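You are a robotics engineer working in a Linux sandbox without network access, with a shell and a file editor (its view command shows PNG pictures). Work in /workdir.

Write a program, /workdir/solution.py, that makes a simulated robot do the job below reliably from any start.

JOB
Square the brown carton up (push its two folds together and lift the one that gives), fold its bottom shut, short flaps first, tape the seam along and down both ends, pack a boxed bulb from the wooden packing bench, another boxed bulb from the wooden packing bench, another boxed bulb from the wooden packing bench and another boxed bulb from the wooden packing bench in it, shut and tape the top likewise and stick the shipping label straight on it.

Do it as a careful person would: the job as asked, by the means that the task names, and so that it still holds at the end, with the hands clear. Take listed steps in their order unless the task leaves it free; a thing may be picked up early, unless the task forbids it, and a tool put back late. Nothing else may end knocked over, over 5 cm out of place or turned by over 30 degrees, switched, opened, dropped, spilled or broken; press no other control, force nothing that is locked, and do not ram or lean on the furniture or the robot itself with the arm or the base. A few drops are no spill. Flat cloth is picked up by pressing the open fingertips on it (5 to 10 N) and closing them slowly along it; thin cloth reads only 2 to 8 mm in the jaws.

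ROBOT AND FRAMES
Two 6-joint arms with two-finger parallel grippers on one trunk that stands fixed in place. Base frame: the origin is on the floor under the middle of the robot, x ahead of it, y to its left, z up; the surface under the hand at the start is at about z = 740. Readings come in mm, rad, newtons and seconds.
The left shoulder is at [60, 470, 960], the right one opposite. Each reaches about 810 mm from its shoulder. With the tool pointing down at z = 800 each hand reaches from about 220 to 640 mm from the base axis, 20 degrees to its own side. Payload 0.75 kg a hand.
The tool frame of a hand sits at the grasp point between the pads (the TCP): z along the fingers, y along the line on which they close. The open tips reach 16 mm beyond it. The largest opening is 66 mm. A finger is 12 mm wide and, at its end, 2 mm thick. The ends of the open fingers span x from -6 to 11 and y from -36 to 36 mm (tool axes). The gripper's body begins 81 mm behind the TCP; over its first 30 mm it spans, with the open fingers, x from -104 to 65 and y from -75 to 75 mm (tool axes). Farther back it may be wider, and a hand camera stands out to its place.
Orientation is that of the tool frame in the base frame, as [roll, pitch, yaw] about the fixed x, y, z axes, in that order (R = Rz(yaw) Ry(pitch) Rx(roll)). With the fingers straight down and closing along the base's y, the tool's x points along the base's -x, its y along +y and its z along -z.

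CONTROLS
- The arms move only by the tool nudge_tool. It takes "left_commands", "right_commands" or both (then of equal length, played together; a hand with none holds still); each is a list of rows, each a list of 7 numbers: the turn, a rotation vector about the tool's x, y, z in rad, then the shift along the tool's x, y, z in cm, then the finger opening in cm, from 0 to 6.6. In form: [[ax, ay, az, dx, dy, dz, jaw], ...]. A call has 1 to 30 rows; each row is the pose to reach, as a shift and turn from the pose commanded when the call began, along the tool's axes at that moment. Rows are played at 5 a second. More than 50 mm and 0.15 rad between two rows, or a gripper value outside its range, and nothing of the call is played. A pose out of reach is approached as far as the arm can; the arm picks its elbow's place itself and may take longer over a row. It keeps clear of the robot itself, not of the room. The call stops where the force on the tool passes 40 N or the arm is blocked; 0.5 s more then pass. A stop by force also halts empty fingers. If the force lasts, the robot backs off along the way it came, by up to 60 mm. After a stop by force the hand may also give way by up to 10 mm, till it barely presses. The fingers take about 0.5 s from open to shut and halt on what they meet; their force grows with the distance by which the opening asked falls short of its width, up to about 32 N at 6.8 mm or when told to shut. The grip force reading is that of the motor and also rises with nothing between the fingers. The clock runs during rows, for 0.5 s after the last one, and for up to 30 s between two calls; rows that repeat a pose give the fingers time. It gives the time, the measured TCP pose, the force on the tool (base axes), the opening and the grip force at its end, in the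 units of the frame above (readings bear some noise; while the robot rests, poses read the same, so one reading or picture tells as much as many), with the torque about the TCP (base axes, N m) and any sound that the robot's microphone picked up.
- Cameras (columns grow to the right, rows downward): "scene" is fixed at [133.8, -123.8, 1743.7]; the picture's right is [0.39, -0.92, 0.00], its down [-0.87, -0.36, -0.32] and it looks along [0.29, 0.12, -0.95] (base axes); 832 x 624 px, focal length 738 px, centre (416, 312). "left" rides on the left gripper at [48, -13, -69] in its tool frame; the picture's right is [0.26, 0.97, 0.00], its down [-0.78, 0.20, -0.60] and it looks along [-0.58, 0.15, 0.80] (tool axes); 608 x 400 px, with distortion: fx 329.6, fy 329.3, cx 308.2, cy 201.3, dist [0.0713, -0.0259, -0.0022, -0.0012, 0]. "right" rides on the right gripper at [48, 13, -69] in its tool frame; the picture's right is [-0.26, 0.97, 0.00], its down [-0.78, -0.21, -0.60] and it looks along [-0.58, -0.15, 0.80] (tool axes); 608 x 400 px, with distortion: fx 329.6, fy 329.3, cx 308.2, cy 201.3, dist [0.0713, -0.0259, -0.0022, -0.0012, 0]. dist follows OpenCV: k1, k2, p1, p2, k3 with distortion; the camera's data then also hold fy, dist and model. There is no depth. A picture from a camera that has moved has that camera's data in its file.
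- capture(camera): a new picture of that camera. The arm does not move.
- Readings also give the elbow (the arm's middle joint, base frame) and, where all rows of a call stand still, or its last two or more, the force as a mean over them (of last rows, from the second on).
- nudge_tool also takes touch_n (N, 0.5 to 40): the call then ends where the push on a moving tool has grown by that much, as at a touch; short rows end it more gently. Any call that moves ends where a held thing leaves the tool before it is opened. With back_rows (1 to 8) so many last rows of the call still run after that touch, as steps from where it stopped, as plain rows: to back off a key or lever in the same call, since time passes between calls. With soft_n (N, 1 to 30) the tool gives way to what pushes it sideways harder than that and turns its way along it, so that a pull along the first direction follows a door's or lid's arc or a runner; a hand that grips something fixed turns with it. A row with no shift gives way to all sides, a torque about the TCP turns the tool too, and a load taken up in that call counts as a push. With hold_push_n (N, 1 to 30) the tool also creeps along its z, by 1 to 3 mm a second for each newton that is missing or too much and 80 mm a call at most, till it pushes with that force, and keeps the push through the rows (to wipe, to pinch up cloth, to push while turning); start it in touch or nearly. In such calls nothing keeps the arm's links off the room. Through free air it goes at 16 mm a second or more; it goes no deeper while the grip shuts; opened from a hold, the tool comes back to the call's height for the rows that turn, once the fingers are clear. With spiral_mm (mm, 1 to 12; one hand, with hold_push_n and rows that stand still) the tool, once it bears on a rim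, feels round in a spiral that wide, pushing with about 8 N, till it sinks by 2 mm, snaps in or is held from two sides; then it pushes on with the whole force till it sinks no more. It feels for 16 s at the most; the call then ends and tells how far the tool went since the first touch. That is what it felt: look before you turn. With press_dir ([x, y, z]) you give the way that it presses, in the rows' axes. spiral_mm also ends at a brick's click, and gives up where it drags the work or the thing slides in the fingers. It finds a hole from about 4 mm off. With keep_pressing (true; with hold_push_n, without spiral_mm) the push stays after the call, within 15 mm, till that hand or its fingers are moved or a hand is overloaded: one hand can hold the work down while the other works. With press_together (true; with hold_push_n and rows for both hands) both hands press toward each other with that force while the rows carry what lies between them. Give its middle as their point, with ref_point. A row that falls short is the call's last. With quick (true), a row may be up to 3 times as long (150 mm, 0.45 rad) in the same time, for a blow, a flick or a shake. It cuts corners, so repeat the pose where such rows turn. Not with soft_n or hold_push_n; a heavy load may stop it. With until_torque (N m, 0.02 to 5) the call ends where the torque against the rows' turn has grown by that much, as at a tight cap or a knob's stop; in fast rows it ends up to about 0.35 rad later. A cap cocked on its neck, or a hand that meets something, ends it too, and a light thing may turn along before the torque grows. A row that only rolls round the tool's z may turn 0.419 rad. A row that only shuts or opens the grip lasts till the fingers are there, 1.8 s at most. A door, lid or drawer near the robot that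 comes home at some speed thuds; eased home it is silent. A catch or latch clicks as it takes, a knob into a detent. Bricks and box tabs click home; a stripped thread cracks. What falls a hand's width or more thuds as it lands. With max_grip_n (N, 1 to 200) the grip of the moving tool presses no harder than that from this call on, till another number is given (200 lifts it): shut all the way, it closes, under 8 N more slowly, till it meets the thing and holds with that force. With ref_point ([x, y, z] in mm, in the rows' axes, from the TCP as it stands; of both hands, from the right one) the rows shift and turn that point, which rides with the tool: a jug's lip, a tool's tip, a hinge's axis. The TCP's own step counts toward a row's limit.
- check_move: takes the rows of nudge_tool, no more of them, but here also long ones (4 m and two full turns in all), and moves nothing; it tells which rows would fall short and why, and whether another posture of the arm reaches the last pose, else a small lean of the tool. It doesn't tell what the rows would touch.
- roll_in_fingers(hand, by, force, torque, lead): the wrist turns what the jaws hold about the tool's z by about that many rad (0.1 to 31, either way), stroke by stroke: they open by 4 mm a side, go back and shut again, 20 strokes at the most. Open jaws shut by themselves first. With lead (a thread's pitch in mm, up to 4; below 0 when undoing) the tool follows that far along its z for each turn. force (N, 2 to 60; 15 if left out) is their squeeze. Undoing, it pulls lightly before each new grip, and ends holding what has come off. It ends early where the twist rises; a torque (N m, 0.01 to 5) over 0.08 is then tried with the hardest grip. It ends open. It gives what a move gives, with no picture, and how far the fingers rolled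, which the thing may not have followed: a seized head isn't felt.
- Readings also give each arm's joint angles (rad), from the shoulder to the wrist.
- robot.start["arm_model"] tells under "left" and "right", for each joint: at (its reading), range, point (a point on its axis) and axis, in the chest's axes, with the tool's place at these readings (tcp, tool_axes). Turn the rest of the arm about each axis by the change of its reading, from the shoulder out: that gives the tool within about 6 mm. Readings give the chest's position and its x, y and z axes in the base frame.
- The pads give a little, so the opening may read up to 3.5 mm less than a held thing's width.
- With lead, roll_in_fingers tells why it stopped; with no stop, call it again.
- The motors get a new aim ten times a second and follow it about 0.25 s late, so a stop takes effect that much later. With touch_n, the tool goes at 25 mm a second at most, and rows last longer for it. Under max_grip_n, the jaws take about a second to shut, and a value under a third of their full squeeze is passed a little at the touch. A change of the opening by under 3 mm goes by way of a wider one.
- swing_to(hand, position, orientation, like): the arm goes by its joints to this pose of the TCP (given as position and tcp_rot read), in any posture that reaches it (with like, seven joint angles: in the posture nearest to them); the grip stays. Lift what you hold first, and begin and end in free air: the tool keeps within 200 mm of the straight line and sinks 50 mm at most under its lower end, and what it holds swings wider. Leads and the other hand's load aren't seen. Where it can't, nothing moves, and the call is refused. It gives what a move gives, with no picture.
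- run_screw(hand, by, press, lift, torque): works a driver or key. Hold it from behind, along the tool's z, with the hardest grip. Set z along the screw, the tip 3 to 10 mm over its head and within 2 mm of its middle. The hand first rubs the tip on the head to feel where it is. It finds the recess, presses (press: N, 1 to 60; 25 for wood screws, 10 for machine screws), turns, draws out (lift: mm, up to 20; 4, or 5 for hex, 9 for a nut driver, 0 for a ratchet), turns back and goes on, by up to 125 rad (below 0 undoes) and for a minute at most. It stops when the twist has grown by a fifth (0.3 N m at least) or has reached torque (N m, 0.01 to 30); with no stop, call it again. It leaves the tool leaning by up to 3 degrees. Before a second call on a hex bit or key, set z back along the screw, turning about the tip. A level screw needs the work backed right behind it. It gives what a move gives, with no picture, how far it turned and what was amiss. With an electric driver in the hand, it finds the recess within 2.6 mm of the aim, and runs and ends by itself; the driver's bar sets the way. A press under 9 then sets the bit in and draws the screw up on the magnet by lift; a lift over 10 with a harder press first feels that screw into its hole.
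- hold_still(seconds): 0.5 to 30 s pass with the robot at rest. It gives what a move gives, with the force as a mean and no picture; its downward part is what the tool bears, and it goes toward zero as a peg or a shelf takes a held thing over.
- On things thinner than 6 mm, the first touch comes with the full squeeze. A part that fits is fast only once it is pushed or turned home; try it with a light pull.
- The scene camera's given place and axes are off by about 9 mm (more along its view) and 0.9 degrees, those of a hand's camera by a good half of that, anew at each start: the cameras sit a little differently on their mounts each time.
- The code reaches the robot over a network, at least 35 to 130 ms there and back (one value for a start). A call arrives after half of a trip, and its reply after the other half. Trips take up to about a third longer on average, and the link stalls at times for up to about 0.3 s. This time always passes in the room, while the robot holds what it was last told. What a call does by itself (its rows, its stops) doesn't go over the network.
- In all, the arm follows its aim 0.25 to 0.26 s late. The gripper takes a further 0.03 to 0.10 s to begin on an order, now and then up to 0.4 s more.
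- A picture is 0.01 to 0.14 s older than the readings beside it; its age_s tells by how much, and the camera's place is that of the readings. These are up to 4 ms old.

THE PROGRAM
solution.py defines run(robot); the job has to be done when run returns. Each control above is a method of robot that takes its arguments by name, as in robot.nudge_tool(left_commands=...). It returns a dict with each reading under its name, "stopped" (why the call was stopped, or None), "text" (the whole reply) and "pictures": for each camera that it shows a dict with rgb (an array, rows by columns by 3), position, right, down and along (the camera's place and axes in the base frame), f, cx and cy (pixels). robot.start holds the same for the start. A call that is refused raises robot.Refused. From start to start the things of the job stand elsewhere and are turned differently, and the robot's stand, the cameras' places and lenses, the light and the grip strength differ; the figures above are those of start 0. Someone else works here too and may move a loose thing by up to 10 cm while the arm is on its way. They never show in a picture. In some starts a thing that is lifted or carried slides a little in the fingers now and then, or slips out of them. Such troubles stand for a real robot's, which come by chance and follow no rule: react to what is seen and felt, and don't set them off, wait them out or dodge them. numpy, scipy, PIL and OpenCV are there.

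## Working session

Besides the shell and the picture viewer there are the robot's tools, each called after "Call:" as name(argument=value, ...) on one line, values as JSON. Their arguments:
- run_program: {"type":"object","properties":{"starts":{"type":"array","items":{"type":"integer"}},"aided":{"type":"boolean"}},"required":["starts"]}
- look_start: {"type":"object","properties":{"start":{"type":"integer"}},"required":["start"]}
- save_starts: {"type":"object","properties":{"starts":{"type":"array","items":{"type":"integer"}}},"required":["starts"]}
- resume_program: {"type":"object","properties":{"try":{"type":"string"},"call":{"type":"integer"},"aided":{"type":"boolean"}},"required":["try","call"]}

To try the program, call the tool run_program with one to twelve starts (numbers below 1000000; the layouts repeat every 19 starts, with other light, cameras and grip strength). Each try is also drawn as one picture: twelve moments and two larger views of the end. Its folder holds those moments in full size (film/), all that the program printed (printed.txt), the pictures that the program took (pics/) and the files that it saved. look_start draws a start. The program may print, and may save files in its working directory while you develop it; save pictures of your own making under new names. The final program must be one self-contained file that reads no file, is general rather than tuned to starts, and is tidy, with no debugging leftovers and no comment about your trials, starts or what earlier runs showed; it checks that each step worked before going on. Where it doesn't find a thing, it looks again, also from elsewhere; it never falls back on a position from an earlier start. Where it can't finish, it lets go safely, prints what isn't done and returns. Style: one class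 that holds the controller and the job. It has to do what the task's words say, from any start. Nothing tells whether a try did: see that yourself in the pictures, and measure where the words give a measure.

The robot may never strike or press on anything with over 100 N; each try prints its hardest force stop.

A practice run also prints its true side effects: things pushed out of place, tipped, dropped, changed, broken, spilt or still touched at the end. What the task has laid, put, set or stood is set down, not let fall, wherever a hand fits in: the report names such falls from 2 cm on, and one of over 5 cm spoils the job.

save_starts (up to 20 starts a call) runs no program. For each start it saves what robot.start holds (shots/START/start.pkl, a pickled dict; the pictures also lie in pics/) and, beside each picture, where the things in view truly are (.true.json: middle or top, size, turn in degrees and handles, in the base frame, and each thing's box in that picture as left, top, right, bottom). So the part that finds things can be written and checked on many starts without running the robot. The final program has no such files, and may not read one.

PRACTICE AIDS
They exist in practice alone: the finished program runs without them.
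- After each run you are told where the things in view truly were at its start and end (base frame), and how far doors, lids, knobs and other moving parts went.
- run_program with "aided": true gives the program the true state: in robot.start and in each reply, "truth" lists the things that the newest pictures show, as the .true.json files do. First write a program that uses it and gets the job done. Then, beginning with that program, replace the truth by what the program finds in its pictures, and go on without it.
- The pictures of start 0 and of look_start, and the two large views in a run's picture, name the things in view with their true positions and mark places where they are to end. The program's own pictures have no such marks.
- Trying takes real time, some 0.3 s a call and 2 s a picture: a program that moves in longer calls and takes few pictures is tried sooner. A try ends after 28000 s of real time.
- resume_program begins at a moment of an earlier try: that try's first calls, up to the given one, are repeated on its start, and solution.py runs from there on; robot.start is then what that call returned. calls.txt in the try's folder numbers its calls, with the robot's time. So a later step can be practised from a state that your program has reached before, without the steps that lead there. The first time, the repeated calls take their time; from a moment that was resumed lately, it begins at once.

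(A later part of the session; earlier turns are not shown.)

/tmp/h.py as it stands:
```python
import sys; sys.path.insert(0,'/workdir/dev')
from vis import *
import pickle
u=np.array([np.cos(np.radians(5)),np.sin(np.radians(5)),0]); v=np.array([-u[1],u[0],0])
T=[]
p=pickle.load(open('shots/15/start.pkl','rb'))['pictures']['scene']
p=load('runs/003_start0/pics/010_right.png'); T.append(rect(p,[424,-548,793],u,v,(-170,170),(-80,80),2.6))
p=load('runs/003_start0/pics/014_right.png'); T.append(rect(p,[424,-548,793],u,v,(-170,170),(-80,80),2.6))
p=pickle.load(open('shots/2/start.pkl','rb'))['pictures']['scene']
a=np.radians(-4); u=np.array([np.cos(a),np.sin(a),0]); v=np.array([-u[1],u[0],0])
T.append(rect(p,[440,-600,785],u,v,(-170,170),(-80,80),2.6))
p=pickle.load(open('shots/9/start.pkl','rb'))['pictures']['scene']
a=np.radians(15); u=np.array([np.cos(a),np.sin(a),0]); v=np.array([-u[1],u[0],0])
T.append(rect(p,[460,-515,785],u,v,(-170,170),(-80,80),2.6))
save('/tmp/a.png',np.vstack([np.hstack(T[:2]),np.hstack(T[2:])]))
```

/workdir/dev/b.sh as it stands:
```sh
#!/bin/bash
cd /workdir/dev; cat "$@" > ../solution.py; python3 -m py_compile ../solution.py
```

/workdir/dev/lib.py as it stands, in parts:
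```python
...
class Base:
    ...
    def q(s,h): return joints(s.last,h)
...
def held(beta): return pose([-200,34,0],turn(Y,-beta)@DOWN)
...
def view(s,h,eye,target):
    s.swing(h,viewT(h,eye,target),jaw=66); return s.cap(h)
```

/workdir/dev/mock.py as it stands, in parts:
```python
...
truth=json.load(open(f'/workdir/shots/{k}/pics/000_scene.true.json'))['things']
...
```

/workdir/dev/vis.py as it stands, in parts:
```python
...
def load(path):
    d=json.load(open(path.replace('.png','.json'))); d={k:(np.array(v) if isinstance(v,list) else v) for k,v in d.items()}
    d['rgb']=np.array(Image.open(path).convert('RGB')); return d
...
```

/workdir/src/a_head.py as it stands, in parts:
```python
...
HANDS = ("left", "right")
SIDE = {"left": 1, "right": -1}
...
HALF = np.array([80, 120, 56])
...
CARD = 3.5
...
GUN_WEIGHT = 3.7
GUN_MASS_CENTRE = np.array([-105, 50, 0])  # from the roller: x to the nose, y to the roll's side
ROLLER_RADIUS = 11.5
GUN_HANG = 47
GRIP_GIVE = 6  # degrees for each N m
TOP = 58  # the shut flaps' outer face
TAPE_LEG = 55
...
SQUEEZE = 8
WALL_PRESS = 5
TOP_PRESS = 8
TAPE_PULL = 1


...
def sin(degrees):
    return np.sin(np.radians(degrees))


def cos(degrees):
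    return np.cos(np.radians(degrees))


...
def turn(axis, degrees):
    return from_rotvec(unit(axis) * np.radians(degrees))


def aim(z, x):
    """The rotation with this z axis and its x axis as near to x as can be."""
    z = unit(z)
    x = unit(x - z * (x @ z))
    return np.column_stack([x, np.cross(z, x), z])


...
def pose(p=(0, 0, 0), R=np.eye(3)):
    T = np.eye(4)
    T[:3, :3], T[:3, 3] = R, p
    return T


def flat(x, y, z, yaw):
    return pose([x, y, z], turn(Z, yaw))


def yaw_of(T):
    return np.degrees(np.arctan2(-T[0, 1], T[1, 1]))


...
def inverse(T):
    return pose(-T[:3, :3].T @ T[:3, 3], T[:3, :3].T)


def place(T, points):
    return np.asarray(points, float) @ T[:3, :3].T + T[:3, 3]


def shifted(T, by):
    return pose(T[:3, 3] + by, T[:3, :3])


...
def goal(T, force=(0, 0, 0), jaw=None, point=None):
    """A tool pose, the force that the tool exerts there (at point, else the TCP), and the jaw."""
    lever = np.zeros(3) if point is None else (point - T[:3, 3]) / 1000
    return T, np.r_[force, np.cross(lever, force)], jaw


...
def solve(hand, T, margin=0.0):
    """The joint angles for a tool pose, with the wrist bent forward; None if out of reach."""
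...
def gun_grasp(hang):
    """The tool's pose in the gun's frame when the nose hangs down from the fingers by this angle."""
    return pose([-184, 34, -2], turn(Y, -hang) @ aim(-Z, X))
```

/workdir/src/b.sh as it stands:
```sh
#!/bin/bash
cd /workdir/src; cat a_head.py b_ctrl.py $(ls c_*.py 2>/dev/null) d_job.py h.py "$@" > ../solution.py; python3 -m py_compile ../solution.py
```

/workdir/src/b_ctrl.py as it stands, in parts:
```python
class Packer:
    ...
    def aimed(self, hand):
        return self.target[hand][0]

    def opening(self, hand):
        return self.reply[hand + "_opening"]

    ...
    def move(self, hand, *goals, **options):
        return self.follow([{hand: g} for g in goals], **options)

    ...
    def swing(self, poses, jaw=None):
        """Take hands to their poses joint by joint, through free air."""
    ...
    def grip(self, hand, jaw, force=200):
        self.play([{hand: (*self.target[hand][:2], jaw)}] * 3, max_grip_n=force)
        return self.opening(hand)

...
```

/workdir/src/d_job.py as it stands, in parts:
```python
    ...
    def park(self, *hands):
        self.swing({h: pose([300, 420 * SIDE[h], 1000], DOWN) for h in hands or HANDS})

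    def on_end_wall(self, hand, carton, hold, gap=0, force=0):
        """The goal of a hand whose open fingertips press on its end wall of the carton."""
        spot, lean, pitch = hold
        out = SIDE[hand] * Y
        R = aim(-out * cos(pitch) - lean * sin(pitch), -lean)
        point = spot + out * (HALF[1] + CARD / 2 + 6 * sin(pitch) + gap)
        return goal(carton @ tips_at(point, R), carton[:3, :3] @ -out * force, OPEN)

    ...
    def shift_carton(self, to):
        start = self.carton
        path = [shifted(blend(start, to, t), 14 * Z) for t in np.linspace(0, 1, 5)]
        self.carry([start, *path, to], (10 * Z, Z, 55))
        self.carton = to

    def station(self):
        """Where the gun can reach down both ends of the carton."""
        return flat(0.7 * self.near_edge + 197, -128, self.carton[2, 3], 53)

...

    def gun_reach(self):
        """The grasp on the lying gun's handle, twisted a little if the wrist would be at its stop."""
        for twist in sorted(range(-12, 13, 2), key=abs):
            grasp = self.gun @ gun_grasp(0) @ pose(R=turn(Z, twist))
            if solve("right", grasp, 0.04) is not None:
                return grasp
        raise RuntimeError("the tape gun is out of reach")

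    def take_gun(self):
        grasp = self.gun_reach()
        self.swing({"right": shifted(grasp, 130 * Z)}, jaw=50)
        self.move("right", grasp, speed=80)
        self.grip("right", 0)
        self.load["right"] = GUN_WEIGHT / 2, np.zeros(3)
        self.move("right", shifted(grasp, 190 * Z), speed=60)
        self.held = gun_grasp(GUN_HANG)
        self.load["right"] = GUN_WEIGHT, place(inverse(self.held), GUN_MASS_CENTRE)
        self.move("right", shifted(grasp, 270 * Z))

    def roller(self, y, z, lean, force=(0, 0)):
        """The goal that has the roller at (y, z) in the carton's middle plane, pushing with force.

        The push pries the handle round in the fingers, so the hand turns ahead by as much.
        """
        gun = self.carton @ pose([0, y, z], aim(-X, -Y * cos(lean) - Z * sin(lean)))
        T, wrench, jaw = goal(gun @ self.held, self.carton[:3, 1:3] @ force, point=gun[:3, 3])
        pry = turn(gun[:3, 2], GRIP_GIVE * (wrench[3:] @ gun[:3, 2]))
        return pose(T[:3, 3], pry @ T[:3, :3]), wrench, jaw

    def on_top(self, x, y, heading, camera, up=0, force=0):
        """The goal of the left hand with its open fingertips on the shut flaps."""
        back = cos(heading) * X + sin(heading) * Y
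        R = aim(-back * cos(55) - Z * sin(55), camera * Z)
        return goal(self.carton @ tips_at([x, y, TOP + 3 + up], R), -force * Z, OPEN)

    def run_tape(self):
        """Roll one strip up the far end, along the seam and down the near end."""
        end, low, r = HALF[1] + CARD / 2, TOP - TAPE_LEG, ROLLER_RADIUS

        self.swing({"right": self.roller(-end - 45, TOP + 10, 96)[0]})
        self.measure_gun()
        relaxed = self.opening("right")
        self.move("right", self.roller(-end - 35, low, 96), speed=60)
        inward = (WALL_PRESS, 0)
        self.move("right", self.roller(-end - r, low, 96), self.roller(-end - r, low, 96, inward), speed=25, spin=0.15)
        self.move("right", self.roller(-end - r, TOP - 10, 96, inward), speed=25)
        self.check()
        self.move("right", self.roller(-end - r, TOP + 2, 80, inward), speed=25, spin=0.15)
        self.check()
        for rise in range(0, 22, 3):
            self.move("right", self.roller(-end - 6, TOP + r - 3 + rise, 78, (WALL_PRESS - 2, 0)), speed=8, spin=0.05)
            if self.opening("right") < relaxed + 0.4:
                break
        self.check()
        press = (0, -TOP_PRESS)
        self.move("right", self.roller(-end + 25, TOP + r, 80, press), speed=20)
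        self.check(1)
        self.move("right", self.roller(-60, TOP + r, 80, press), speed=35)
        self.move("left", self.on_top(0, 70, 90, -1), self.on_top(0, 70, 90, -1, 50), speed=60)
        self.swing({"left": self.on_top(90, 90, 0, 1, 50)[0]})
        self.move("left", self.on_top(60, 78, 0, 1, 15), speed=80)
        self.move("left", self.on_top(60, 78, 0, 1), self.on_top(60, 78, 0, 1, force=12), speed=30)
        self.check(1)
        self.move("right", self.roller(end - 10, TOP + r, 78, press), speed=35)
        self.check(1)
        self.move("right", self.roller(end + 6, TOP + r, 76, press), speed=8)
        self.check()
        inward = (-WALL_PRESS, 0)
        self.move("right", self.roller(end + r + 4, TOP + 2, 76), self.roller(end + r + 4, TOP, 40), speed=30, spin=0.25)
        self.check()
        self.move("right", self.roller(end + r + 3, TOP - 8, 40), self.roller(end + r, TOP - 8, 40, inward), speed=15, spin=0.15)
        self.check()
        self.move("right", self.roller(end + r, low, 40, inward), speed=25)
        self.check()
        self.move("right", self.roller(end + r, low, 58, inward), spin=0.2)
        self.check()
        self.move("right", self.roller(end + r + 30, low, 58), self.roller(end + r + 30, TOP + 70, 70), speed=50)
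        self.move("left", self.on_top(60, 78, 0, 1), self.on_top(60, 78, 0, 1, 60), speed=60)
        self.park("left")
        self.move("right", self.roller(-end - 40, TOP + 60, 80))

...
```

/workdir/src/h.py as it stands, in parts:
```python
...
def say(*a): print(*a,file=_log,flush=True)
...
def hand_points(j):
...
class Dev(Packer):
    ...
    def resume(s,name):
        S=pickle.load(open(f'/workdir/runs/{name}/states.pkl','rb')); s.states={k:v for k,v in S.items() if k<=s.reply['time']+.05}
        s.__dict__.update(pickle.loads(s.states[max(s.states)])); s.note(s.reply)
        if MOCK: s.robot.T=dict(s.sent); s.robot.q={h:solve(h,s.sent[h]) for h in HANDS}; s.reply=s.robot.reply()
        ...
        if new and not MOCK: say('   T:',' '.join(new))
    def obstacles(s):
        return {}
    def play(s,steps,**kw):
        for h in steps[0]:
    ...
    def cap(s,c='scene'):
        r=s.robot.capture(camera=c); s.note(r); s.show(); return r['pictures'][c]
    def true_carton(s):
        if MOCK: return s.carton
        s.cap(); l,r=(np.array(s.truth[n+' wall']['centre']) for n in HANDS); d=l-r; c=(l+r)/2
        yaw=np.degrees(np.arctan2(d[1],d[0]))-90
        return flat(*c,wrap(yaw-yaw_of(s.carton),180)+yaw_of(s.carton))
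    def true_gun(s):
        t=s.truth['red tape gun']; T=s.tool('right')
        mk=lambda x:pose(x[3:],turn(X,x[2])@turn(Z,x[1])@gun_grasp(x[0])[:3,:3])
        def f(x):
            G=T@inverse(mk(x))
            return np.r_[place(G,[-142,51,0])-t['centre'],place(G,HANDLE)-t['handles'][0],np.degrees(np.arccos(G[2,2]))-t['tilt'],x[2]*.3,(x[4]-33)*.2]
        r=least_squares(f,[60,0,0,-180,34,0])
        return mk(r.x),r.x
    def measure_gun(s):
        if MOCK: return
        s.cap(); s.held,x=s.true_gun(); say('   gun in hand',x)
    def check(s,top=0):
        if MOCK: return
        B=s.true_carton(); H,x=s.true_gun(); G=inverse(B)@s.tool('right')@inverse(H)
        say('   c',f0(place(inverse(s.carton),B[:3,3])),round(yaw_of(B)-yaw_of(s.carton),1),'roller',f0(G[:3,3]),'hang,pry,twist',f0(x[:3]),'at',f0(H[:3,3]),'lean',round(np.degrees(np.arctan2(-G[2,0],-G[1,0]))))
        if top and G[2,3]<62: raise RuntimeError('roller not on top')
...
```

```bash
cd /workdir/src && python3 - <<'E'
import re
a=open('a_head.py').read()
a=a.replace("pose([-184, 34, -2]","pose([-222, 34, -2]").replace("GUN_HANG = 47","GUN_HANG = 74").replace("GRIP_GIVE = 6","GRIP_GIVE = 2.5").replace("WALL_PRESS = 5","WALL_PRESS = 6")
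open('a_head.py','w').write(a)
d=open('d_job.py').read()
d=d.replace("flat(0.7 * self.near_edge + 197, -128, self.carton[2, 3], 53)","flat(0.9 * self.near_edge + 154, -205, self.carton[2, 3], 45)")
i=d.index("    def take_gun"); j=d.index("    def roller(")
d=d[:i]+'''    def gun_raised(self, angle, up=0):
        """The tool's pose when the gun stands on its nose, its handle raised by this angle."""
        nose = pose([ROLLER_RADIUS, 0, -29])
        gun = self.gun @ nose @ pose(R=turn(Y, angle)) @ inverse(nose)
        return pose(place(gun, self.held[:3, 3]) + up * Z, self.gun_reach()[:3, :3])

    def take_gun(self):
        self.held = gun_grasp(GUN_HANG)
        self.swing({"right": self.gun_raised(0, 130)}, jaw=50)
        self.move("right", self.gun_raised(0), speed=80)
        self.grip("right", 0)
        self.load["right"] = GUN_WEIGHT / 2, np.zeros(3)
        self.move("right", *[self.gun_raised(angle) for angle in np.linspace(10, GUN_HANG, 7)], speed=80)
        self.load["right"] = GUN_WEIGHT, place(inverse(self.held), GUN_MASS_CENTRE)
        self.move("right", self.gun_raised(GUN_HANG, 100), speed=80)

'''+d[j:]
d=d.replace("R = aim(-back * cos(55) - Z * sin(55), camera * Z)","R = aim(-back * cos(40) - Z * sin(40), camera * Z)")
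i=d.index("    def run_tape"); 
d=d[:i]+'''    def run_tape(self):
        """Roll one strip up the far end, along the seam and down the near end."""
        end, low, r = HALF[1] + CARD / 2, TOP - TAPE_LEG, ROLLER_RADIUS

        self.swing({"right": self.roller(-end - 35, TOP + 10, 92)[0]})
        self.measure_gun()
        relaxed = self.opening("right")
        self.move("right", self.roller(-end - 30, low, 94), speed=60)
        inward = (WALL_PRESS, 0)
        self.move("right", self.roller(-end - r, low, 95), self.roller(-end - r, low, 95, inward), speed=25, spin=0.15)
        self.check()
        self.move("right", self.roller(-end - r, TOP - 10, 95, inward), speed=25)
        self.check()
        self.move("right", self.roller(-end - r, TOP + 2, 80, inward), speed=25, spin=0.15)
        self.check()
        self.move("right", self.roller(-end - 6, TOP + r - 3, 78, (3, -2)), speed=8, spin=0.05)
        self.check()
        press = (0, -TOP_PRESS)
        self.move("right", self.roller(-end + 2, TOP + r, 78, (2, -3)), speed=8, spin=0.05)
        self.check(1)
        self.move("right", self.roller(-end + 25, TOP + r, 80, press), speed=20)
        self.check(1)
        self.move("right", self.roller(-60, TOP + r, 80, press), speed=35)
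        self.move("left", self.on_top(0, 70, 90, -1), self.on_top(0, 70, 90, -1, 50), speed=60)
        self.swing({"left": self.on_top(80, 90, 35, 1, 50)[0]})
        self.move("left", self.on_top(56, 74, 35, 1, 15), speed=80)
        self.move("left", self.on_top(56, 74, 35, 1), self.on_top(56, 74, 35, 1, force=12), speed=30)
        self.check(1)
        self.move("right", self.roller(end - 10, TOP + r, 78, press), speed=35)
        self.check(1)
        self.move("right", self.roller(end + 6, TOP + r, 76, press), speed=8)
        self.check()
        inward = (-WALL_PRESS, 0)
        self.move("right", self.roller(end + r + 4, TOP + 2, 76), self.roller(end + r + 4, TOP, 48), speed=30, spin=0.25)
        self.check()
        self.move("right", self.roller(end + r + 3, TOP - 8, 46), self.roller(end + r, TOP - 8, 44, inward), speed=15, spin=0.15)
        self.check()
        self.move("right", self.roller(end + r, TOP - 25, 38, inward), self.roller(end + r, low, 38, inward), speed=25, spin=0.15)
        self.check()
        self.move("right", self.roller(end + r, low, 58, inward), spin=0.2)
        self.check()
        self.move("right", self.roller(end + r + 30, low, 58), self.roller(end + r + 30, TOP + 50, 70), speed=50)
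        self.move("left", self.on_top(56, 74, 35, 1), self.on_top(56, 74, 35, 1, 60), speed=60)
        self.park("left")
        self.move("right", self.roller(-end - 40, TOP + 50, 80))

    def put_gun_back(self):
        """Set the gun's nose down where it lay, then lower the handle about it."""
        hang = np.degrees(np.arctan2(self.held[0, 2], -self.held[2, 2]))
        self.swing({"right": self.gun_raised(hang, 100)})
        self.move("right", self.gun_raised(hang, 15), speed=100)
        self.load["right"] = GUN_WEIGHT / 2, np.zeros(3)
        self.move("right", *[self.gun_raised(angle) for angle in np.linspace(hang, 0, 8)], speed=70)
        self.load["right"] = None
        self.grip("right", 50)
        self.move("right", self.gun_raised(0, 130), speed=100)
'''
open('d_job.py','w').write(d)
h=open('h.py').read().replace("[60,0,0,-180,34,0]","[70,0,0,-220,34,0]")
open('h.py','w').write(h)
E
cat > t1.py <<'E'
def go(s):
    s.resume('051_start10'); s.QUIET=True
    s.move("left", shifted(s.aimed('left'),80*Z),speed=60)
    s.shift_carton(s.station()); s.park('right'); s.carton=s.true_carton(); say(s.carton[:3,3],yaw_of(s.carton),s.station()[:3,3])
    s.swing({'left':s.on_top(0,70,90,-1,80)[0]})
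    s.move('left',s.on_top(0,70,90,-1),s.on_top(0,70,90,-1,force=12),speed=40); s.cap()
    G=flat(424,-448,769,5); s.gun=G@pose([142,-51,0])
    s.take_gun(); s.QUIET=False
    s.run_tape(); s.QUIET=True; s.put_gun_back(); s.park(); s.cap(); say(s.truth.get('red tape gun'))
    for h,y in (('left',1),('right',-1)):
        s.view(h,place(s.carton,[-60*y if y>0 else -120,y*260,130]),place(s.carton,[0,y*120,30]))
E
./b.sh t1.py; python3 ../dev/mock.py @274.5
```

```text
[ 370. -205.  876.] 45.0 [ 370. -205.  876.]
  ! take_gun:350 right joints [-0.01 -0.35  2.14 -0.    0.98  0.28] [ 0.2  -0.08  2.24  0.    1.35  3.01]
  ! take_gun:351 right joints [-0.01 -0.05  2.26 -0.    0.5   3.01] [-0.01  0.29  2.35  0.    0.93  3.01]
  ! take_gun:352 right joints [-0.01  0.29  2.35 -0.    0.5   3.01] [-0.01  0.29  2.35 -0.    0.5   3.01]
  ! take_gun:354 right joints [-0.01  0.09  1.24 -0.    0.55  3.01] [0.03 0.44 2.34 0.   1.46 3.05]
MOCK right out of reach 19 [ 531. -454.  978.] [ 0.04  0.34  1.4  -0.02  1.37  3.05] None
   >> right hand out of reach
  ! take_gun:356 right joints [ 0.03  0.35  0.86 -0.    1.44  3.05] [0.03 0.47 1.34 0.   1.81 3.05]
MOCK right out of reach 6 [ 542. -452. 1084.] [ 0.04  0.42  0.95 -0.01  1.73  3.05] None
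   >> right hand out of reach
  ! run_tape:378 right joints [ 0.04  0.34  0.76  0.01  1.74 -0.52] [0.19 0.42 0.94 0.19 1.82 2.97]
  ! run_tape:411 right joints [ 1.61  0.65  0.7  -0.97  2.01  0.36] [ 1.65  0.74  0.82 -0.91  2.08  0.48]
  ! run_tape:415 right joints [ 1.38  0.39  0.4  -0.65  1.79  0.23] [ 1.52  0.49  1.09 -0.53  2.14  0.53]
  ! put_gun_back:423 right joints [ 0.03  0.26  0.74 -0.04  1.81 -0.38] [ 0.36  0.47  0.86 -0.    1.82  3.05]
MOCK right out of reach 15 [ 542. -454. 1080.] [ 0.05  0.45  0.85 -0.01  1.8   2.98] None
   >> right hand out of reach
  ! put_gun_back:424 right joints [ 0.03  0.43  0.94 -0.    1.5   2.99] [0.04 0.44 1.2  0.   1.74 3.05]
MOCK right out of reach 4 [ 544. -456.  995.] [ 0.04  0.4   1.14 -0.02  1.54  3.04] None
   >> right hand out of reach
  ! put_gun_back:426 right joints [-0.01  0.09  1.17 -0.    0.5   3.01] [0.03 0.44 2.35 0.   1.53 3.05]
MOCK right out of reach 3 [ 543. -453.  977.] [ 0.04  0.42  1.22 -0.02  1.47  3.05] None
   >> right hand out of reach
  ! put_gun_back:428 right joints [0.03 0.42 1.22 0.   1.48 3.05] [0.03 0.42 1.22 0.   1.48 3.05]
  ! put_gun_back:429 right joints [-0.01 -0.08  1.34  0.    0.98  3.01] [0.03 0.36 2.24 0.   1.42 3.05]
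  ! park:300 right joints [-0.   -0.35  2.13 -0.    0.99  0.21] [ 0.21 -0.08  2.23  0.    1.36  2.93]
{'name': 'red tape gun', 'centre': [424.0, -448.0, 769.0], 'size': [307.0, 125.0, 58.0], 'yaw': 5.0, 'tilt': 0, 'foot_top_z': [740.0, 798.0], 'handles': [[332.0, -473.0, 769.0]]}
mock done 61 calls 177 s
```

```bash
cd /workdir/src && python3 - <<'E'
d=open('d_job.py').read()
i=d.index("    def gun_reach"); j=d.index("    def roller(")
d=d[:i]+'''    def gun_arc(self, hang):
        """Tool poses that raise the lying gun's handle about its nose, and then lift it off.

        The hand is twisted a little against the handle where the wrist would be at its stop.
        """
        nose = pose([ROLLER_RADIUS, 0, -29])
        guns = [self.gun @ nose @ pose(R=turn(Y, angle)) @ inverse(nose) for angle in np.linspace(0, hang, 8)]
        points = [place(gun, self.held[:3, 3]) for gun in guns]
        for twist in sorted(range(-14, 15), key=abs):
            R = (self.gun @ gun_grasp(0))[:3, :3] @ turn(Z, twist)
            arc = [pose(p, R) for p in (*points, points[-1] + 50 * Z)]
            angles = [solve("right", T, 0.07) for T in arc]
            if all(q is not None for q in angles) and np.ptp([q[5] for q in angles]) < 1:
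                return arc
        raise RuntimeError("the tape gun is out of reach")

    def take_gun(self):
        self.held = gun_grasp(GUN_HANG)
        arc = self.gun_arc(GUN_HANG)
        self.swing({"right": shifted(arc[0], 130 * Z)}, jaw=50)
        self.move("right", arc[0], speed=80)
        self.grip("right", 0)
        self.load["right"] = GUN_WEIGHT / 2, np.zeros(3)
        self.move("right", *arc[1:-1], speed=80)
        self.load["right"] = GUN_WEIGHT, place(inverse(self.held), GUN_MASS_CENTRE)
        self.move("right", arc[-1], speed=80)

'''+d[j:]
i=d.index("    def put_gun_back")
d=d[:i]+'''    def put_gun_back(self):
        """Set the gun's nose down where it lay, then lower the handle about it."""
        arc = self.gun_arc(np.degrees(np.arctan2(self.held[0, 2], -self.held[2, 2])))
        self.swing({"right": arc[-1]})
        self.move("right", arc[-2], speed=50)
        self.load["right"] = GUN_WEIGHT / 2, np.zeros(3)
        self.move("right", *arc[-3::-1], speed=70)
        self.load["right"] = None
        self.grip("right", 50)
        self.move("right", shifted(arc[0], 130 * Z), speed=100)
'''
open('d_job.py','w').write(d)
h=open('h.py').read()
h=h.replace('''    def obstacles(s):
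        return {}''','''    def obstacles(s):
        e=getattr(s,'near_edge',240)
        return {'plat':(pose([0,0,800]),[160,420,90]),'bench':(pose([e+300,0,640]),[300,900,100])}''')
open('h.py','w').write(h)
E
./b.sh t1.py; python3 ../dev/mock.py @274.5 | cut -c1-150
```

```text
[ 370. -205.  876.] 45.0 [ 370. -205.  876.]
  ! take_gun:353 right joints [-0.01 -0.35  2.14 -0.    0.98  0.28] [ 0.2  -0.08  2.24  0.    1.35  2.94]
  ! take_gun:354 right joints [-0.01 -0.05  2.26 -0.    0.5   2.94] [-0.01  0.29  2.35  0.    0.93  2.94]
  ! take_gun:355 right joints [-0.01  0.29  2.35 -0.    0.5   2.94] [-0.01  0.29  2.35 -0.    0.5   2.94]
  ! take_gun:357 right joints [-0.01  0.09  1.24 -0.    0.55  2.94] [0.03 0.44 2.34 0.   1.46 2.98]
  ! take_gun:359 right joints [0.03 0.43 1.08 0.   1.5  2.98] [0.03 0.44 1.21 0.   1.62 2.98]
  ! run_tape:414 right joints [ 1.61  0.65  0.7  -0.97  2.01  0.36] [ 1.65  0.74  0.82 -0.91  2.08  0.48]
  ! run_tape:418 right joints [ 1.38  0.39  0.4  -0.65  1.79  0.23] [ 1.52  0.49  1.09 -0.53  2.14  0.53]
  ! put_gun_back:426 right joints [ 0.03  0.26  0.75 -0.04  1.62 -0.38] [ 0.36  0.44  1.08 -0.    1.81  2.98]
  ! put_gun_back:427 right joints [ 0.03  0.43  1.11 -0.    1.46  2.98] [ 0.03  0.44  1.24 -0.    1.59  2.98]
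  ! put_gun_back:429 right joints [-0.01  0.09  1.31 -0.    0.5   2.94] [0.03 0.41 2.35 0.   1.43 2.98]
  ! put_gun_back:431 right joints [-0.01  0.29  2.35  0.    0.5   2.94] [-0.01  0.29  2.35  0.    0.5   2.94]
  ! put_gun_back:432 right joints [-0.01 -0.08  2.24  0.    0.56  2.94] [-0.01  0.23  2.35  0.    0.98  2.94]
{'name': 'red tape gun', 'centre': [424.0, -448.0, 769.0], 'size': [307.0, 125.0, 58.0], 'yaw': 5.0, 'tilt': 0, 'foot_top_z': [740.0, 798.0], 'handles
mock done 56 calls 160 s
```

Call:
resume_program(try="051_start10", call=142, aided=true)

```text
start 10: the program ran to its end; ended at 390 s after 53 calls; force stops 0; side effects: bulb carton back bottom is still touched; tape gun is still touched; picture: runs/058_start10/film.png
truly, at the start (base frame, mm): brown carton middle [390.0, -40.0, 742.0], turned -90.0 degrees; boxed bulb middle [467.0, 173.0, 764.0], turned 148.0 degrees; brown carton inside top [340.0, -40.0, 823.0], turned -90.0 degrees; boxed bulb middle [309.0, 265.0, 764.0], turned -4.0 degrees; boxed bulb middle [435.0, 264.0, 764.0], turned 5.0 degrees; boxed bulb middle [303.0, 170.0, 764.0], turned 3.0 degrees; shipping label middle [575.0, 215.0, 815.0], turned -90.0 degrees; brown carton left bottom flap middle [298.0, 0.0, 748.0], turned to 0.0 degrees (shut 90.0, open 0.0); brown carton front bottom flap middle [294.0, -40.0, 742.0], turned to 0.0 degrees (shut 90.0, open 0.0); label feeder middle [601.0, 215.0, 777.0], turned -90.0 degrees; brown carton left wall middle [390.0, 0.0, 748.0], turned to 2.0 degrees (shut 90.0, open 0.0); brown carton back bottom flap middle [294.0, -200.0, 751.0], turned to 0.0 degrees (shut 90.0, open 0.0); brown carton back wall middle [390.0, -200.0, 751.0], turned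 to 178.0 degrees (shut 90.0, open 0.0); brown carton left top flap middle [482.0, 0.0, 748.0], turned to 0.0 degrees (shut 90.0, open 0.0); brown carton front top flap middle [486.0, -40.0, 742.0], turned to 0.0 degrees (shut 90.0, open 0.0); brown carton back top flap middle [486.0, -200.0, 751.0], turned to 0.0 degrees (shut 90.0, open 0.0)
truly, at the end (base frame, mm): brown carton middle [315.0, -262.0, 876.0], turned -45.0 degrees; boxed bulb middle [275.0, 376.0, 764.0], turned 88.0 degrees; brown carton inside top [372.0, -204.0, 926.0], turned -45.0 degrees; boxed bulb middle [420.0, 376.0, 764.0], turned 89.0 degrees; boxed bulb middle [491.0, 377.0, 764.0], turned -94.0 degrees; boxed bulb middle [348.0, 374.0, 764.0], turned 89.0 degrees; shipping label middle [575.0, 215.0, 815.0], turned -90.0 degrees; brown carton left bottom flap middle [315.0, -147.0, 928.0], turned to 90.0 degrees (shut 90.0, open 0.0); brown carton back bottom flap middle [401.0, -175.0, 932.0], turned to 90.3 degrees (shut 90.0, open 0.0); brown carton left wall middle [286.0, -118.0, 876.0], turned to 89.9 degrees (shut 90.0, open 0.0); brown carton back wall middle [430.0, -146.0, 876.0], turned to 90.1 degrees (shut 90.0, open 0.0); red tape gun middle [251.0, -87.0, 1027.0], turned -41.0 degrees; brown carton front bottom flap middle [343.0, -234.0, 932.0], turned to 90.3 degrees (shut 90.0, open 0.0); brown carton right bottom flap middle [430.0, -262.0, 928.0], turned to 90.0 degrees (shut 90.0, open 0.0); brown carton left top flap middle [286.0, -119.0, 784.0], turned to 0.9 degrees (shut 90.0, open 0.0); brown carton right wall middle [459.0, -290.0, 876.0], turned to 89.9 degrees (shut 90.0, open 0.0)
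truly, parts that move: brown carton left bottom flap turns from 90 (shut) to 0 (open) degrees: 0 at the start, 0 to 90 on the way, 90 at the end; brown carton front bottom flap turns from 90 (shut) to 0 (open) degrees: 0 at the start, 0 to 90.3 on the way, 90.3 at the end; brown carton left wall turns from 90 (shut) to 0 (open) degrees: 2 at the start, 2 to 89.9 on the way, 89.9 at the end; brown carton back bottom flap turns from 90 (shut) to 0 (open) degrees: 0 at the start, 0 to 90.3 on the way, 90.3 at the end; brown carton back wall turns from 90 (shut) to 0 (open) degrees: 178 at the start, 90.1 to 178 on the way, 90.1 at the end; brown carton left top flap turns from 90 (shut) to 0 (open) degrees: 0 at the start, 0 to 1 on the way, 0.9 at the end; brown carton front top flap turns from 90 (shut) to 0 (open) degrees: 0 at the start, -0.6 to 0.2 on the way, 0.2 at the end; brown carton back top flap turns from 90 (shut) to 0 (open) degrees: 0 at the start, 0 to 0 on the way, 0 at the end
ABORT a pose is out of reach
```

```bash
cd /workdir; grep -v "^t[0-9]" runs/058*/log.txt | grep -v "T:" | cut -c1-170; grep "^t[0-9]" runs/058*/log.txt | cut -c1-100
```

```text
[ 373.5 -204.   876. ] 45.16607425813109 [ 370. -205.  876.]
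   gun in hand [  75.02   -0.5    -0.16 -230.15   33.34  -11.66]
   >> heard: rip
   c [-1 1 0] 0.0 roller [5 -134 1] hang,pry,twist [76 -6 0] at [-232 34 -12] lean 94
   >> heard: rip
   c [0 1 0] -0.2 roller [4 -137 46] hang,pry,twist [76 -7 0] at [-231 35 -12] lean 93
   c [-1 1 0] -0.0 roller [6 -134 53] hang,pry,twist [76 -7 -1] at [-232 35 -13] lean 79
   >> heard: rip
   c [-1 1 0] 0.0 roller [7 -131 61] hang,pry,twist [76 -7 0] at [-232 34 -13] lean 75
   c [-1 1 0] 0.0 roller [2 -129 63] hang,pry,twist [76 -6 0] at [-232 35 -13] lean 74
   c [-1 1 0] 0.0 roller [-2 -128 62] hang,pry,twist [77 -6 0] at [-232 35 -13] lean 74
   >> heard: rip
   c [-1 1 0] 0.0 roller [-2 -88 68] hang,pry,twist [76 -7 0] at [-232 35 -13] lean 73
   >> heard: rip, rip, rip, rip, rip
   c [-1 1 0] 0.0 roller [-1 83 68] hang,pry,twist [75 -6 -1] at [-232 34 -13] lean 72
   >> heard: rip
   c [-1 1 0] 0.0 roller [0 101 69] hang,pry,twist [76 -6 0] at [-232 34 -13] lean 70
   c [-1 1 0] 0.0 roller [-2 140 55] hang,pry,twist [75 2 0] at [-233 32 -13] lean 50
   >> heard: rip
   c [-1 1 0] 0.0 roller [6 135 44] hang,pry,twist [77 6 0] at [-234 32 -14] lean 48
   >> heard: rip, rip
   c [-1 1 0] 0.0 roller [3 135 -6] hang,pry,twist [76 6 0] at [-234 32 -13] lean 41
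   >> heard: snap
   c [-1 1 0] 0.0 roller [6 141 2] hang,pry,twist [76 6 -2] at [-234 31 -14] lean 60
UNREACHABLE right 14 17 [227 -42 1193] [ 0.43 -0.06 -0.9 ] wrist 610.0
ABORT a pose is out of reach
^^^^^^^^^^^^^^^^^^^^^^^^^^^^^^^^^^^^^^^^^^^^^^^^^^^^^^^^^^^^^^^^^^^^^^^^^^^^^
  File "solution.py", line 274, in move
    return self.follow([{hand: g} for g in goals], **options)
           ~~~~~~~~~~~^^^^^^^^^^^^^^^^^^^^^^^^^^^^^^^^^^^^^^^
  File "solution.py", line 271, in follow
    return self.play(steps, **options)
           ~~~~~~~~~^^^^^^^^^^^^^^^^^^
  File "solution.py", line 497, in play
    return super().play(steps,**kw)
           ~~~~~~~~~~~~^^^^^^^^^^^^
  File "solution.py", line 232, in play
    raise RuntimeError("a pose is out of reach")
RuntimeError: a pose is out of reach

t331.7 run_tape:381 r [534 -380 1113] e[19 -37 -52] F[2 0 -5] j21.8
t335.6 run_tape:381 r [517 -342 1163] e[1 0 -2] F[0 0 -6] j21.8
t337.4 run_tape:384 r [525 -335 1103] e[1 3 -3] F[6 2 -2] j21.8
t339.1 run_tape:386 r [512 -324 1106] e[-2 3 1] F[1 -5 -7] j23.1
t341.8 run_tape:388 r [511 -325 1151] e[-3 3 0] F[-1 -5 -9] j23.1
t345.2 run_tape:390 r [471 -281 1164] e[0 4 -5] F[10 -1 0] j23.1
t348.1 run_tape:392 r [458 -266 1171] e[-4 9 -4] F[5 1 1] j22.8
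t350.1 run_tape:395 r [453 -264 1171] e[-2 6 -6] F[6 2 0] j22.8
t351.7 run_tape:397 r [449 -266 1170] e[4 -7 -8] F[6 1 2] j22.8
t353.7 run_tape:399 r [419 -235 1177] e[0 -2 -1] F[3 2 8] j23.1
t356.2 run_tape:400 l [318 -145 991] e[3 1 -6] F[1 -2 -3] j66.0
t361.8 run_tape:401 l [370 -71 992] e[2 0 -5] F[3 -4 0] j66.0
t363.1 run_tape:402 l [362 -100 964] e[0 0 2] F[-3 3 1] j66.0
t365.1 run_tape:403 l [362 -102 948] e[-1 -2 1] F[2 -3 18] j66.0
t371.2 run_tape:405 r [294 -109 1175] e[2 -3 -2] F[-1 -4 2] j22.8
t375.2 run_tape:407 r [278 -91 1174] e[3 -2 -2] F[0 -5 0] j22.8
t380.5 run_tape:410 r [192 -9 1130] e[0 -1 2] F[0 -4 -6] j22.1
t382.9 run_tape:412 r [190 -5 1114] e[4 -4 5] F[-4 -1 -5] j23.1
t386.6 run_tape:414 r [174 11 1047] e[1 -1 0] F[-5 13 -2] j23.1
t389.3 run_tape:416 r [215 -35 1097] e[-6 1 5] F[-6 13 3] j23.5
```

```bash
cd /workdir/src && python3 - <<'E'
a=open('a_head.py').read()
a=a.replace("GRIP_GIVE = 2.5  # degrees for each N m","HANDLE_PLAY = 6.3  # how far a push on the roller turns the handle in the fingers").replace("TAPE_PULL = 1\n","")
a=a.replace("pose([-222, 34, -2], turn(Y, -hang) @ aim(-Z, X))","pose([-218, 34, -11], turn(Y, -hang) @ aim(-Z, X)) @ pose(-9 * Z)")
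open('a_head.py','w').write(a)
d=open('d_job.py').read()
i=d.index("    def roller("); j=d.index("    def on_top")
d=d[:i]+'''    def roller(self, y, z, lean, force=(0, 0), play=0):
        """The goal that has the roller at (y, z) in the carton's middle plane, pushing with force.

        A push turns the handle to one end of its play (-1 or 1), so the hand turns ahead by as much.
        """
        gun = self.carton @ pose([0, y, z], aim(-X, -Y * cos(lean) - Z * sin(lean)))
        T, wrench, jaw = goal(gun @ self.held, self.carton[:3, 1:3] @ force, point=gun[:3, 3])
        return pose(T[:3, 3], turn(gun[:3, 2], HANDLE_PLAY * play) @ T[:3, :3]), wrench, jaw

'''+d[j:]
i=d.index("    def run_tape"); j=d.index("    def put_gun_back")
d=d[:i]+'''    def run_tape(self):
        """Roll one strip up the far end, along the seam and down the near end."""
        end, low, r = HALF[1] + CARD / 2, TOP - TAPE_LEG, ROLLER_RADIUS
        on_far, on_top, on_near = ((WALL_PRESS, 0), -1), ((0, -TOP_PRESS), -1), ((-WALL_PRESS, 0), 1)

        def roll(*waypoints, speed=25, spin=0.15):
            self.move("right", *[self.roller(*waypoint) for waypoint in waypoints], speed=speed, spin=spin)

        self.swing({"right": self.roller(-end - 35, TOP, 90)[0]})
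        self.measure_gun()
        roll((-end - 25, low, 92), speed=60)
        roll((-end - r, low, 92), (-end - r, low, 92, *on_far))
        self.check()
        roll((-end - r, TOP - 14, 90, *on_far), (-end - r, TOP - 2, 80, *on_far))
        self.check()
        roll((-end - r + 2, TOP + 8, 76, (4.5, -0.5), -1), (-end - 3, TOP + r + 2, 74, (1, -1), -1), speed=8)
        self.check()
        roll((-end + 6, TOP + r, 74, *on_top), speed=8)
        self.check(1)
        roll((-70, TOP + r, 74, *on_top), speed=35)
        self.move("left", self.on_top(0, 70, 90, -1), self.on_top(0, 70, 90, -1, 50), speed=60)
        self.swing({"left": self.on_top(80, 90, 35, 1, 50)[0]})
        self.move("left", self.on_top(56, 74, 35, 1, 15), speed=80)
        self.move("left", self.on_top(56, 74, 35, 1), self.on_top(56, 74, 35, 1, force=12), speed=30)
        self.check(1)
        roll((end - 10, TOP + r, 72, *on_top), speed=35)
        self.check(1)
        roll((end, TOP + r, 72, *on_top), (end + 6, TOP + r - 2, 72, (0, -4), -1), speed=8)
        self.check()
        roll((end + r + 3, TOP + 2, 70, (0, 0), -1), (end + r + 4, TOP - 2, 50, (0, 0), 0.3), speed=30, spin=0.25)
        self.check()
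        roll((end + r, TOP - 5, 48, (-1, 0), 0.6), (end + r, TOP - 5, 48, *on_near), speed=15)
        self.check()
        roll((end + r, TOP - 25, 40, *on_near), (end + r, low, 40, *on_near))
        self.check()
        roll((end + r, low, 60, (-4.5, 0), 1), spin=0.2)
        self.check()
        roll((end + r + 12, low, 62), (end + r + 10, TOP + r + 12, 76), speed=50, spin=0.3)
        self.move("left", self.on_top(56, 74, 35, 1), self.on_top(56, 74, 35, 1, 60), speed=60)
        self.park("left")
        roll((-end - 35, TOP + r + 20, 76), speed=150)

'''+d[j:]
d=d.replace("points = [place(gun, self.held[:3, 3]) for gun in guns]","points = [place(gun, place(self.held, 9 * Z)) + 9 * Z for gun in guns]")
open('d_job.py','w').write(d)
E
cat > t2.py <<'E'
def go(s):
    s.held=gun_grasp(75); rec=[]
    def mv(h,*g,**k): rec.extend((h,x[0] if isinstance(x,tuple) else x) for x in g)
    s.move=mv; s.swing=lambda d,**k:rec.extend(d.items()); s.carton=np.eye(4); s.park=lambda *a:0; s.run_tape()
    rec+=[('left',s.on_top(0,70,90,-1,80)[0])]+[(h,s.on_end_wall(h,pose([0,0,70]),(10*Z,Z,55),35)[0]) for h in HANDS]
    GP=np.array([[-101+53*cos(a),60.5+53*sin(a),z] for a in range(0,360,30) for z in (-28,28)])
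    for edge in (240,265,290):
      for y in (-190,-205,-220,-240):
        R=[]
        for x in range(edge+100,edge+170,10):
            for yaw in range(30,60,3):
                m={}; B=flat(x,y,876,yaw)
                for h in HANDS:
                    d=[600-np.linalg.norm(place(B@T,-199.7*Z)-[60,470*SIDE[h],960]) for g,T in rec if g==h]; m[h+str(np.argmin(d))]=min(d)
                P=np.vstack([np.vstack([place(flat(x,y,z,yaw)@T,hand_points(22)),place(flat(x,y,z,yaw)@T@inverse(s.held),GP)]) for g,T in rec[:3] for z in (876,796)])
                m['leaf']=np.maximum(edge+305+(P[:,2]-740)*.358-P[:,0],P[:,2]-1005).min()
                C=place(B,[[a,b,0] for a in(-82,82) for b in (-122,122)]); m['foot']=C[:,0].min()-edge+40
                R.append((min(m.values()),x,yaw,{k:round(v) for k,v in m.items()}))
        R.sort(key=lambda r:-r[0]); print(edge,y,R[0][1:])
E
./b.sh t2.py; python3 ../dev/mock.py @274.5 | cut -c1-150
```

```text
240 -190 (360, 51, {'left8': 40, 'right0': 10, 'leaf': 15, 'foot': 14})
240 -205 (360, 48, {'left8': 33, 'right14': 18, 'leaf': 23, 'foot': 14})
240 -220 (370, 45, {'left8': 23, 'right14': 18, 'leaf': 21, 'foot': 26})
240 -240 (360, 42, {'left7': 10, 'right17': 20, 'leaf': 40, 'foot': 17})
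265 -190 (375, 48, {'left8': 43, 'right14': 6, 'leaf': 33, 'foot': 4})
265 -205 (385, 45, {'left7': 31, 'right14': 4, 'leaf': 31, 'foot': 16})
265 -220 (385, 45, {'left8': 19, 'right0': 11, 'leaf': 31, 'foot': 16})
265 -240 (375, 45, {'left8': 3, 'right0': 21, 'leaf': 41, 'foot': 6})
290 -190 (390, 48, {'left8': 39, 'right0': -5, 'leaf': 43, 'foot': -6})
290 -205 (400, 45, {'left7': 22, 'right0': -2, 'leaf': 41, 'foot': 6})
290 -220 (400, 42, {'left7': 2, 'right14': 2, 'leaf': 50, 'foot': 7})
290 -240 (400, 45, {'left7': -4, 'right0': 3, 'leaf': 41, 'foot': 6})
mock done 0 calls 0 s
```

```bash
cd /workdir/src && python3 - <<'E'
d=open('d_job.py').read()
d=d.replace("self.roller(-end - 35, TOP, 90)","self.roller(-end - 35, TOP - 15, 88)")
d=d.replace("(end + r + 4, TOP - 2, 50, (0, 0), 0.3)","(end + r + 4, TOP - 2, 56, (0, 0), 0.3)").replace("(end + r, TOP - 5, 48, (-1, 0), 0.6), (end + r, TOP - 5, 48, *on_near)","(end + r, TOP - 5, 54, (-1, 0), 0.6), (end + r, TOP - 5, 54, *on_near)")
d=d.replace("(end + r, TOP - 25, 40, *on_near), (end + r, low, 40","(end + r, TOP - 23, 42, *on_near), (end + r, low, 40")
d=d.replace("self.on_top(80, 90, 35, 1, 50)","self.on_top(68, 92, 35, 1, 40)").replace("cos(40) - Z * sin(40)","cos(37) - Z * sin(37)")
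d=d.replace("flat(0.9 * self.near_edge + 154, -205, self.carton[2, 3], 45)","flat(0.55 * self.near_edge + 228, -215, self.carton[2, 3], 46)")
open('d_job.py','w').write(d)
t=open('t2.py').read().replace("for y in (-190,-205,-220,-240)","for y in (-200,-215,-230)").replace("range(edge+100,edge+170,10)","[round(.55*edge+228)]").replace("m['foot']=C[:,0].min()-edge+40","m['foot']=C[:,0].min()-edge+80").replace("range(30,60,3)","range(36,56,2)")
open('t2.py','w').write(t)
E
./b.sh t2.py; python3 ../dev/mock.py @274.5 | cut -c1-150; ./b.sh t1.py; python3 ../dev/mock.py @274.5 | grep -v "gun.*joints" | cut -c1-150
```

```text
240 -200 (360, 50, {'left8': 41, 'right4': 25, 'leaf': 18, 'foot': 54})
240 -215 (360, 48, {'left8': 32, 'right17': 30, 'leaf': 23, 'foot': 54})
240 -230 (360, 44, {'left8': 27, 'right17': 23, 'leaf': 34, 'foot': 56})
265 -200 (374, 48, {'left8': 43, 'right17': 17, 'leaf': 34, 'foot': 43})
265 -215 (374, 48, {'left8': 29, 'right4': 23, 'leaf': 34, 'foot': 43})
265 -230 (374, 44, {'left7': 23, 'right17': 24, 'leaf': 45, 'foot': 45})
290 -200 (388, 48, {'left8': 39, 'right4': 10, 'leaf': 45, 'foot': 32})
290 -215 (388, 46, {'left8': 29, 'right4': 17, 'leaf': 50, 'foot': 33})
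290 -230 (388, 46, {'left8': 16, 'right4': 19, 'leaf': 50, 'foot': 33})
mock done 0 calls 0 s
[ 360. -215.  876.] 46.0 [ 360. -215.  876.]
{'name': 'red tape gun', 'centre': [424.0, -448.0, 769.0], 'size': [307.0, 125.0, 58.0], 'yaw': 5.0, 'tilt': 0, 'foot_top_z': [740.0, 798.0], 'handles
mock done 54 calls 159 s
```

Call:
resume_program(try="051_start10", call=142, aided=true)

```text
start 10: the program ran to its end; ended at 380 s after 45 calls; force stops 0; side effects: bulb carton back bottom is still touched; tape gun is still touched; picture: runs/059_start10/film.png
truly, at the start (base frame, mm): brown carton middle [390.0, -40.0, 742.0], turned -90.0 degrees; boxed bulb middle [467.0, 173.0, 764.0], turned 148.0 degrees; brown carton inside top [340.0, -40.0, 823.0], turned -90.0 degrees; boxed bulb middle [309.0, 265.0, 764.0], turned -4.0 degrees; boxed bulb middle [435.0, 264.0, 764.0], turned 5.0 degrees; boxed bulb middle [303.0, 170.0, 764.0], turned 3.0 degrees; shipping label middle [575.0, 215.0, 815.0], turned -90.0 degrees; brown carton left bottom flap middle [298.0, 0.0, 748.0], turned to 0.0 degrees (shut 90.0, open 0.0); brown carton front bottom flap middle [294.0, -40.0, 742.0], turned to 0.0 degrees (shut 90.0, open 0.0); label feeder middle [601.0, 215.0, 777.0], turned -90.0 degrees; brown carton left wall middle [390.0, 0.0, 748.0], turned to 2.0 degrees (shut 90.0, open 0.0); brown carton back bottom flap middle [294.0, -200.0, 751.0], turned to 0.0 degrees (shut 90.0, open 0.0); brown carton back wall middle [390.0, -200.0, 751.0], turned to 178.0 degrees (shut 90.0, open 0.0); brown carton left top flap middle [482.0, 0.0, 748.0], turned to 0.0 degrees (shut 90.0, open 0.0); brown carton front top flap middle [486.0, -40.0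, 742.0], turned to 0.0 degrees (shut 90.0, open 0.0); brown carton back top flap middle [486.0, -200.0, 751.0], turned to 0.0 degrees (shut 90.0, open 0.0)
truly, at the end (base frame, mm): brown carton middle [306.0, -272.0, 876.0], turned -44.0 degrees; boxed bulb middle [275.0, 376.0, 764.0], turned 88.0 degrees; brown carton inside top [363.0, -213.0, 926.0], turned -44.0 degrees; boxed bulb middle [420.0, 376.0, 764.0], turned 89.0 degrees; boxed bulb middle [491.0, 377.0, 764.0], turned -94.0 degrees; boxed bulb middle [348.0, 374.0, 764.0], turned 89.0 degrees; shipping label middle [575.0, 215.0, 815.0], turned -90.0 degrees; brown carton left bottom flap middle [304.0, -157.0, 928.0], turned to 90.0 degrees (shut 90.0, open 0.0); brown carton back bottom flap middle [391.0, -183.0, 932.0], turned to 90.3 degrees (shut 90.0, open 0.0); brown carton left wall middle [275.0, -129.0, 876.0], turned to 90.0 degrees (shut 90.0, open 0.0); brown carton back wall middle [419.0, -154.0, 876.0], turned to 90.0 degrees (shut 90.0, open 0.0); red tape gun middle [239.0, -92.0, 1071.0], turned -40.0 degrees; brown carton front bottom flap middle [334.0, -243.0, 932.0], turned to 90.3 degrees (shut 90.0, open 0.0); brown carton right bottom flap middle [421.0, -270.0, 928.0], turned to 90.0 degrees (shut 90.0, open 0.0); brown carton left top flap middle [275.0, -129.0, 784.0], turned to 0.9 degrees (shut 90.0, open 0.0); brown carton right wall middle [451.0, -298.0, 876.0], turned to 90.0 degrees (shut 90.0, open 0.0)
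truly, parts that move: brown carton left bottom flap turns from 90 (shut) to 0 (open) degrees: 0 at the start, 0 to 90 on the way, 90 at the end; brown carton front bottom flap turns from 90 (shut) to 0 (open) degrees: 0 at the start, 0 to 90.3 on the way, 90.3 at the end; brown carton left wall turns from 90 (shut) to 0 (open) degrees: 2 at the start, 2 to 90 on the way, 90 at the end; brown carton back bottom flap turns from 90 (shut) to 0 (open) degrees: 0 at the start, 0 to 90.3 on the way, 90.3 at the end; brown carton back wall turns from 90 (shut) to 0 (open) degrees: 178 at the start, 90 to 178 on the way, 90 at the end; brown carton left top flap turns from 90 (shut) to 0 (open) degrees: 0 at the start, 0 to 1 on the way, 0.9 at the end; brown carton front top flap turns from 90 (shut) to 0 (open) degrees: 0 at the start, -0.7 to 2 on the way, 1.8 at the end; brown carton back top flap turns from 90 (shut) to 0 (open) degrees: 0 at the start, 0 to 0 on the way, 0 at the end
ABORT a pose is out of reach
```

```bash
cd /workdir; grep -v "^t[0-9]" runs/059*/log.txt | grep -v "T:" | cut -c1-170; python3 dev/m.py last 2 1 - left right
```

```text
[ 364.5 -212.   876. ] 46.1691393279074 [ 360. -215.  876.]
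   gun in hand [  81.05    0.6    -0.33 -226.87   33.02  -10.93]
   >> heard: rip
   c [-3 0 0] -0.2 roller [5 -137 1] hang,pry,twist [82 -8 0] at [-229 34 -11] lean 91
   >> heard: rip, rip
   c [-3 3 3] -0.3 roller [5 -135 45] hang,pry,twist [82 -7 1] at [-229 34 -11] lean 80
   >> heard: rip
   c [-3 0 0] -0.3 roller [5 -127 65] hang,pry,twist [81 -7 0] at [-229 35 -12] lean 73
   c [-3 0 0] -0.3 roller [1 -128 63] hang,pry,twist [82 -6 -1] at [-229 34 -11] lean 73
   >> heard: rip
   c [-3 1 0] -0.0 roller [0 -76 68] hang,pry,twist [81 -6 0] at [-230 35 -12] lean 73
   >> heard: rip, rip, rip, rip, rip
   c [-3 1 0] -0.0 roller [3 103 68] hang,pry,twist [81 -6 1] at [-230 34 -12] lean 71
   c [-3 1 0] -0.0 roller [3 153 61] hang,pry,twist [81 1 1] at [-232 36 -12] lean 79
   c [-3 1 0] -0.0 roller [4 135 55] hang,pry,twist [82 2 -1] at [-231 32 -12] lean 56
   >> heard: rip
   c [-2 0 0] -0.0 roller [8 136 49] hang,pry,twist [83 9 0] at [-233 33 -13] lean 56
UNREACHABLE right 6 20 [182 -22 1106] [ 0.65 -0.41 -0.64] wrist 597.0
ABORT a pose is out of reach
^^^^^^^^^^^^^^^^^^^^^^^^^^^^^^^^^^^^^^^^^^^^^^^^^^^^^^^^^^^^^^^^^^^^^^^^^^^^^
  File "solution.py", line 273, in move
    return self.follow([{hand: g} for g in goals], **options)
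           ~~~~~~~~~~~^^^^^^^^^^^^^^^^^^^^^^^^^^^^^^^^^^^^^^^
  File "solution.py", line 270, in follow
    return self.play(steps, **options)
           ~~~~~~~~~^^^^^^^^^^^^^^^^^^
  File "solution.py", line 491, in play
    return super().play(steps,**kw)
           ~~~~~~~~~~~~^^^^^^^^^^^^
  File "solution.py", line 231, in play
    raise RuntimeError("a pose is out of reach")
RuntimeError: a pose is out of reach

Traceback (most recent call last):
  File "/workdir/dev/m.py", line 21, in <module>
    w=max(i.width for i in ims); h=max(i.height for i in ims)
ValueError: max() iterable argument is empty
```

View /tmp/m.png

```text
The path /tmp/m.png does not exist. Please provide a valid path.
```

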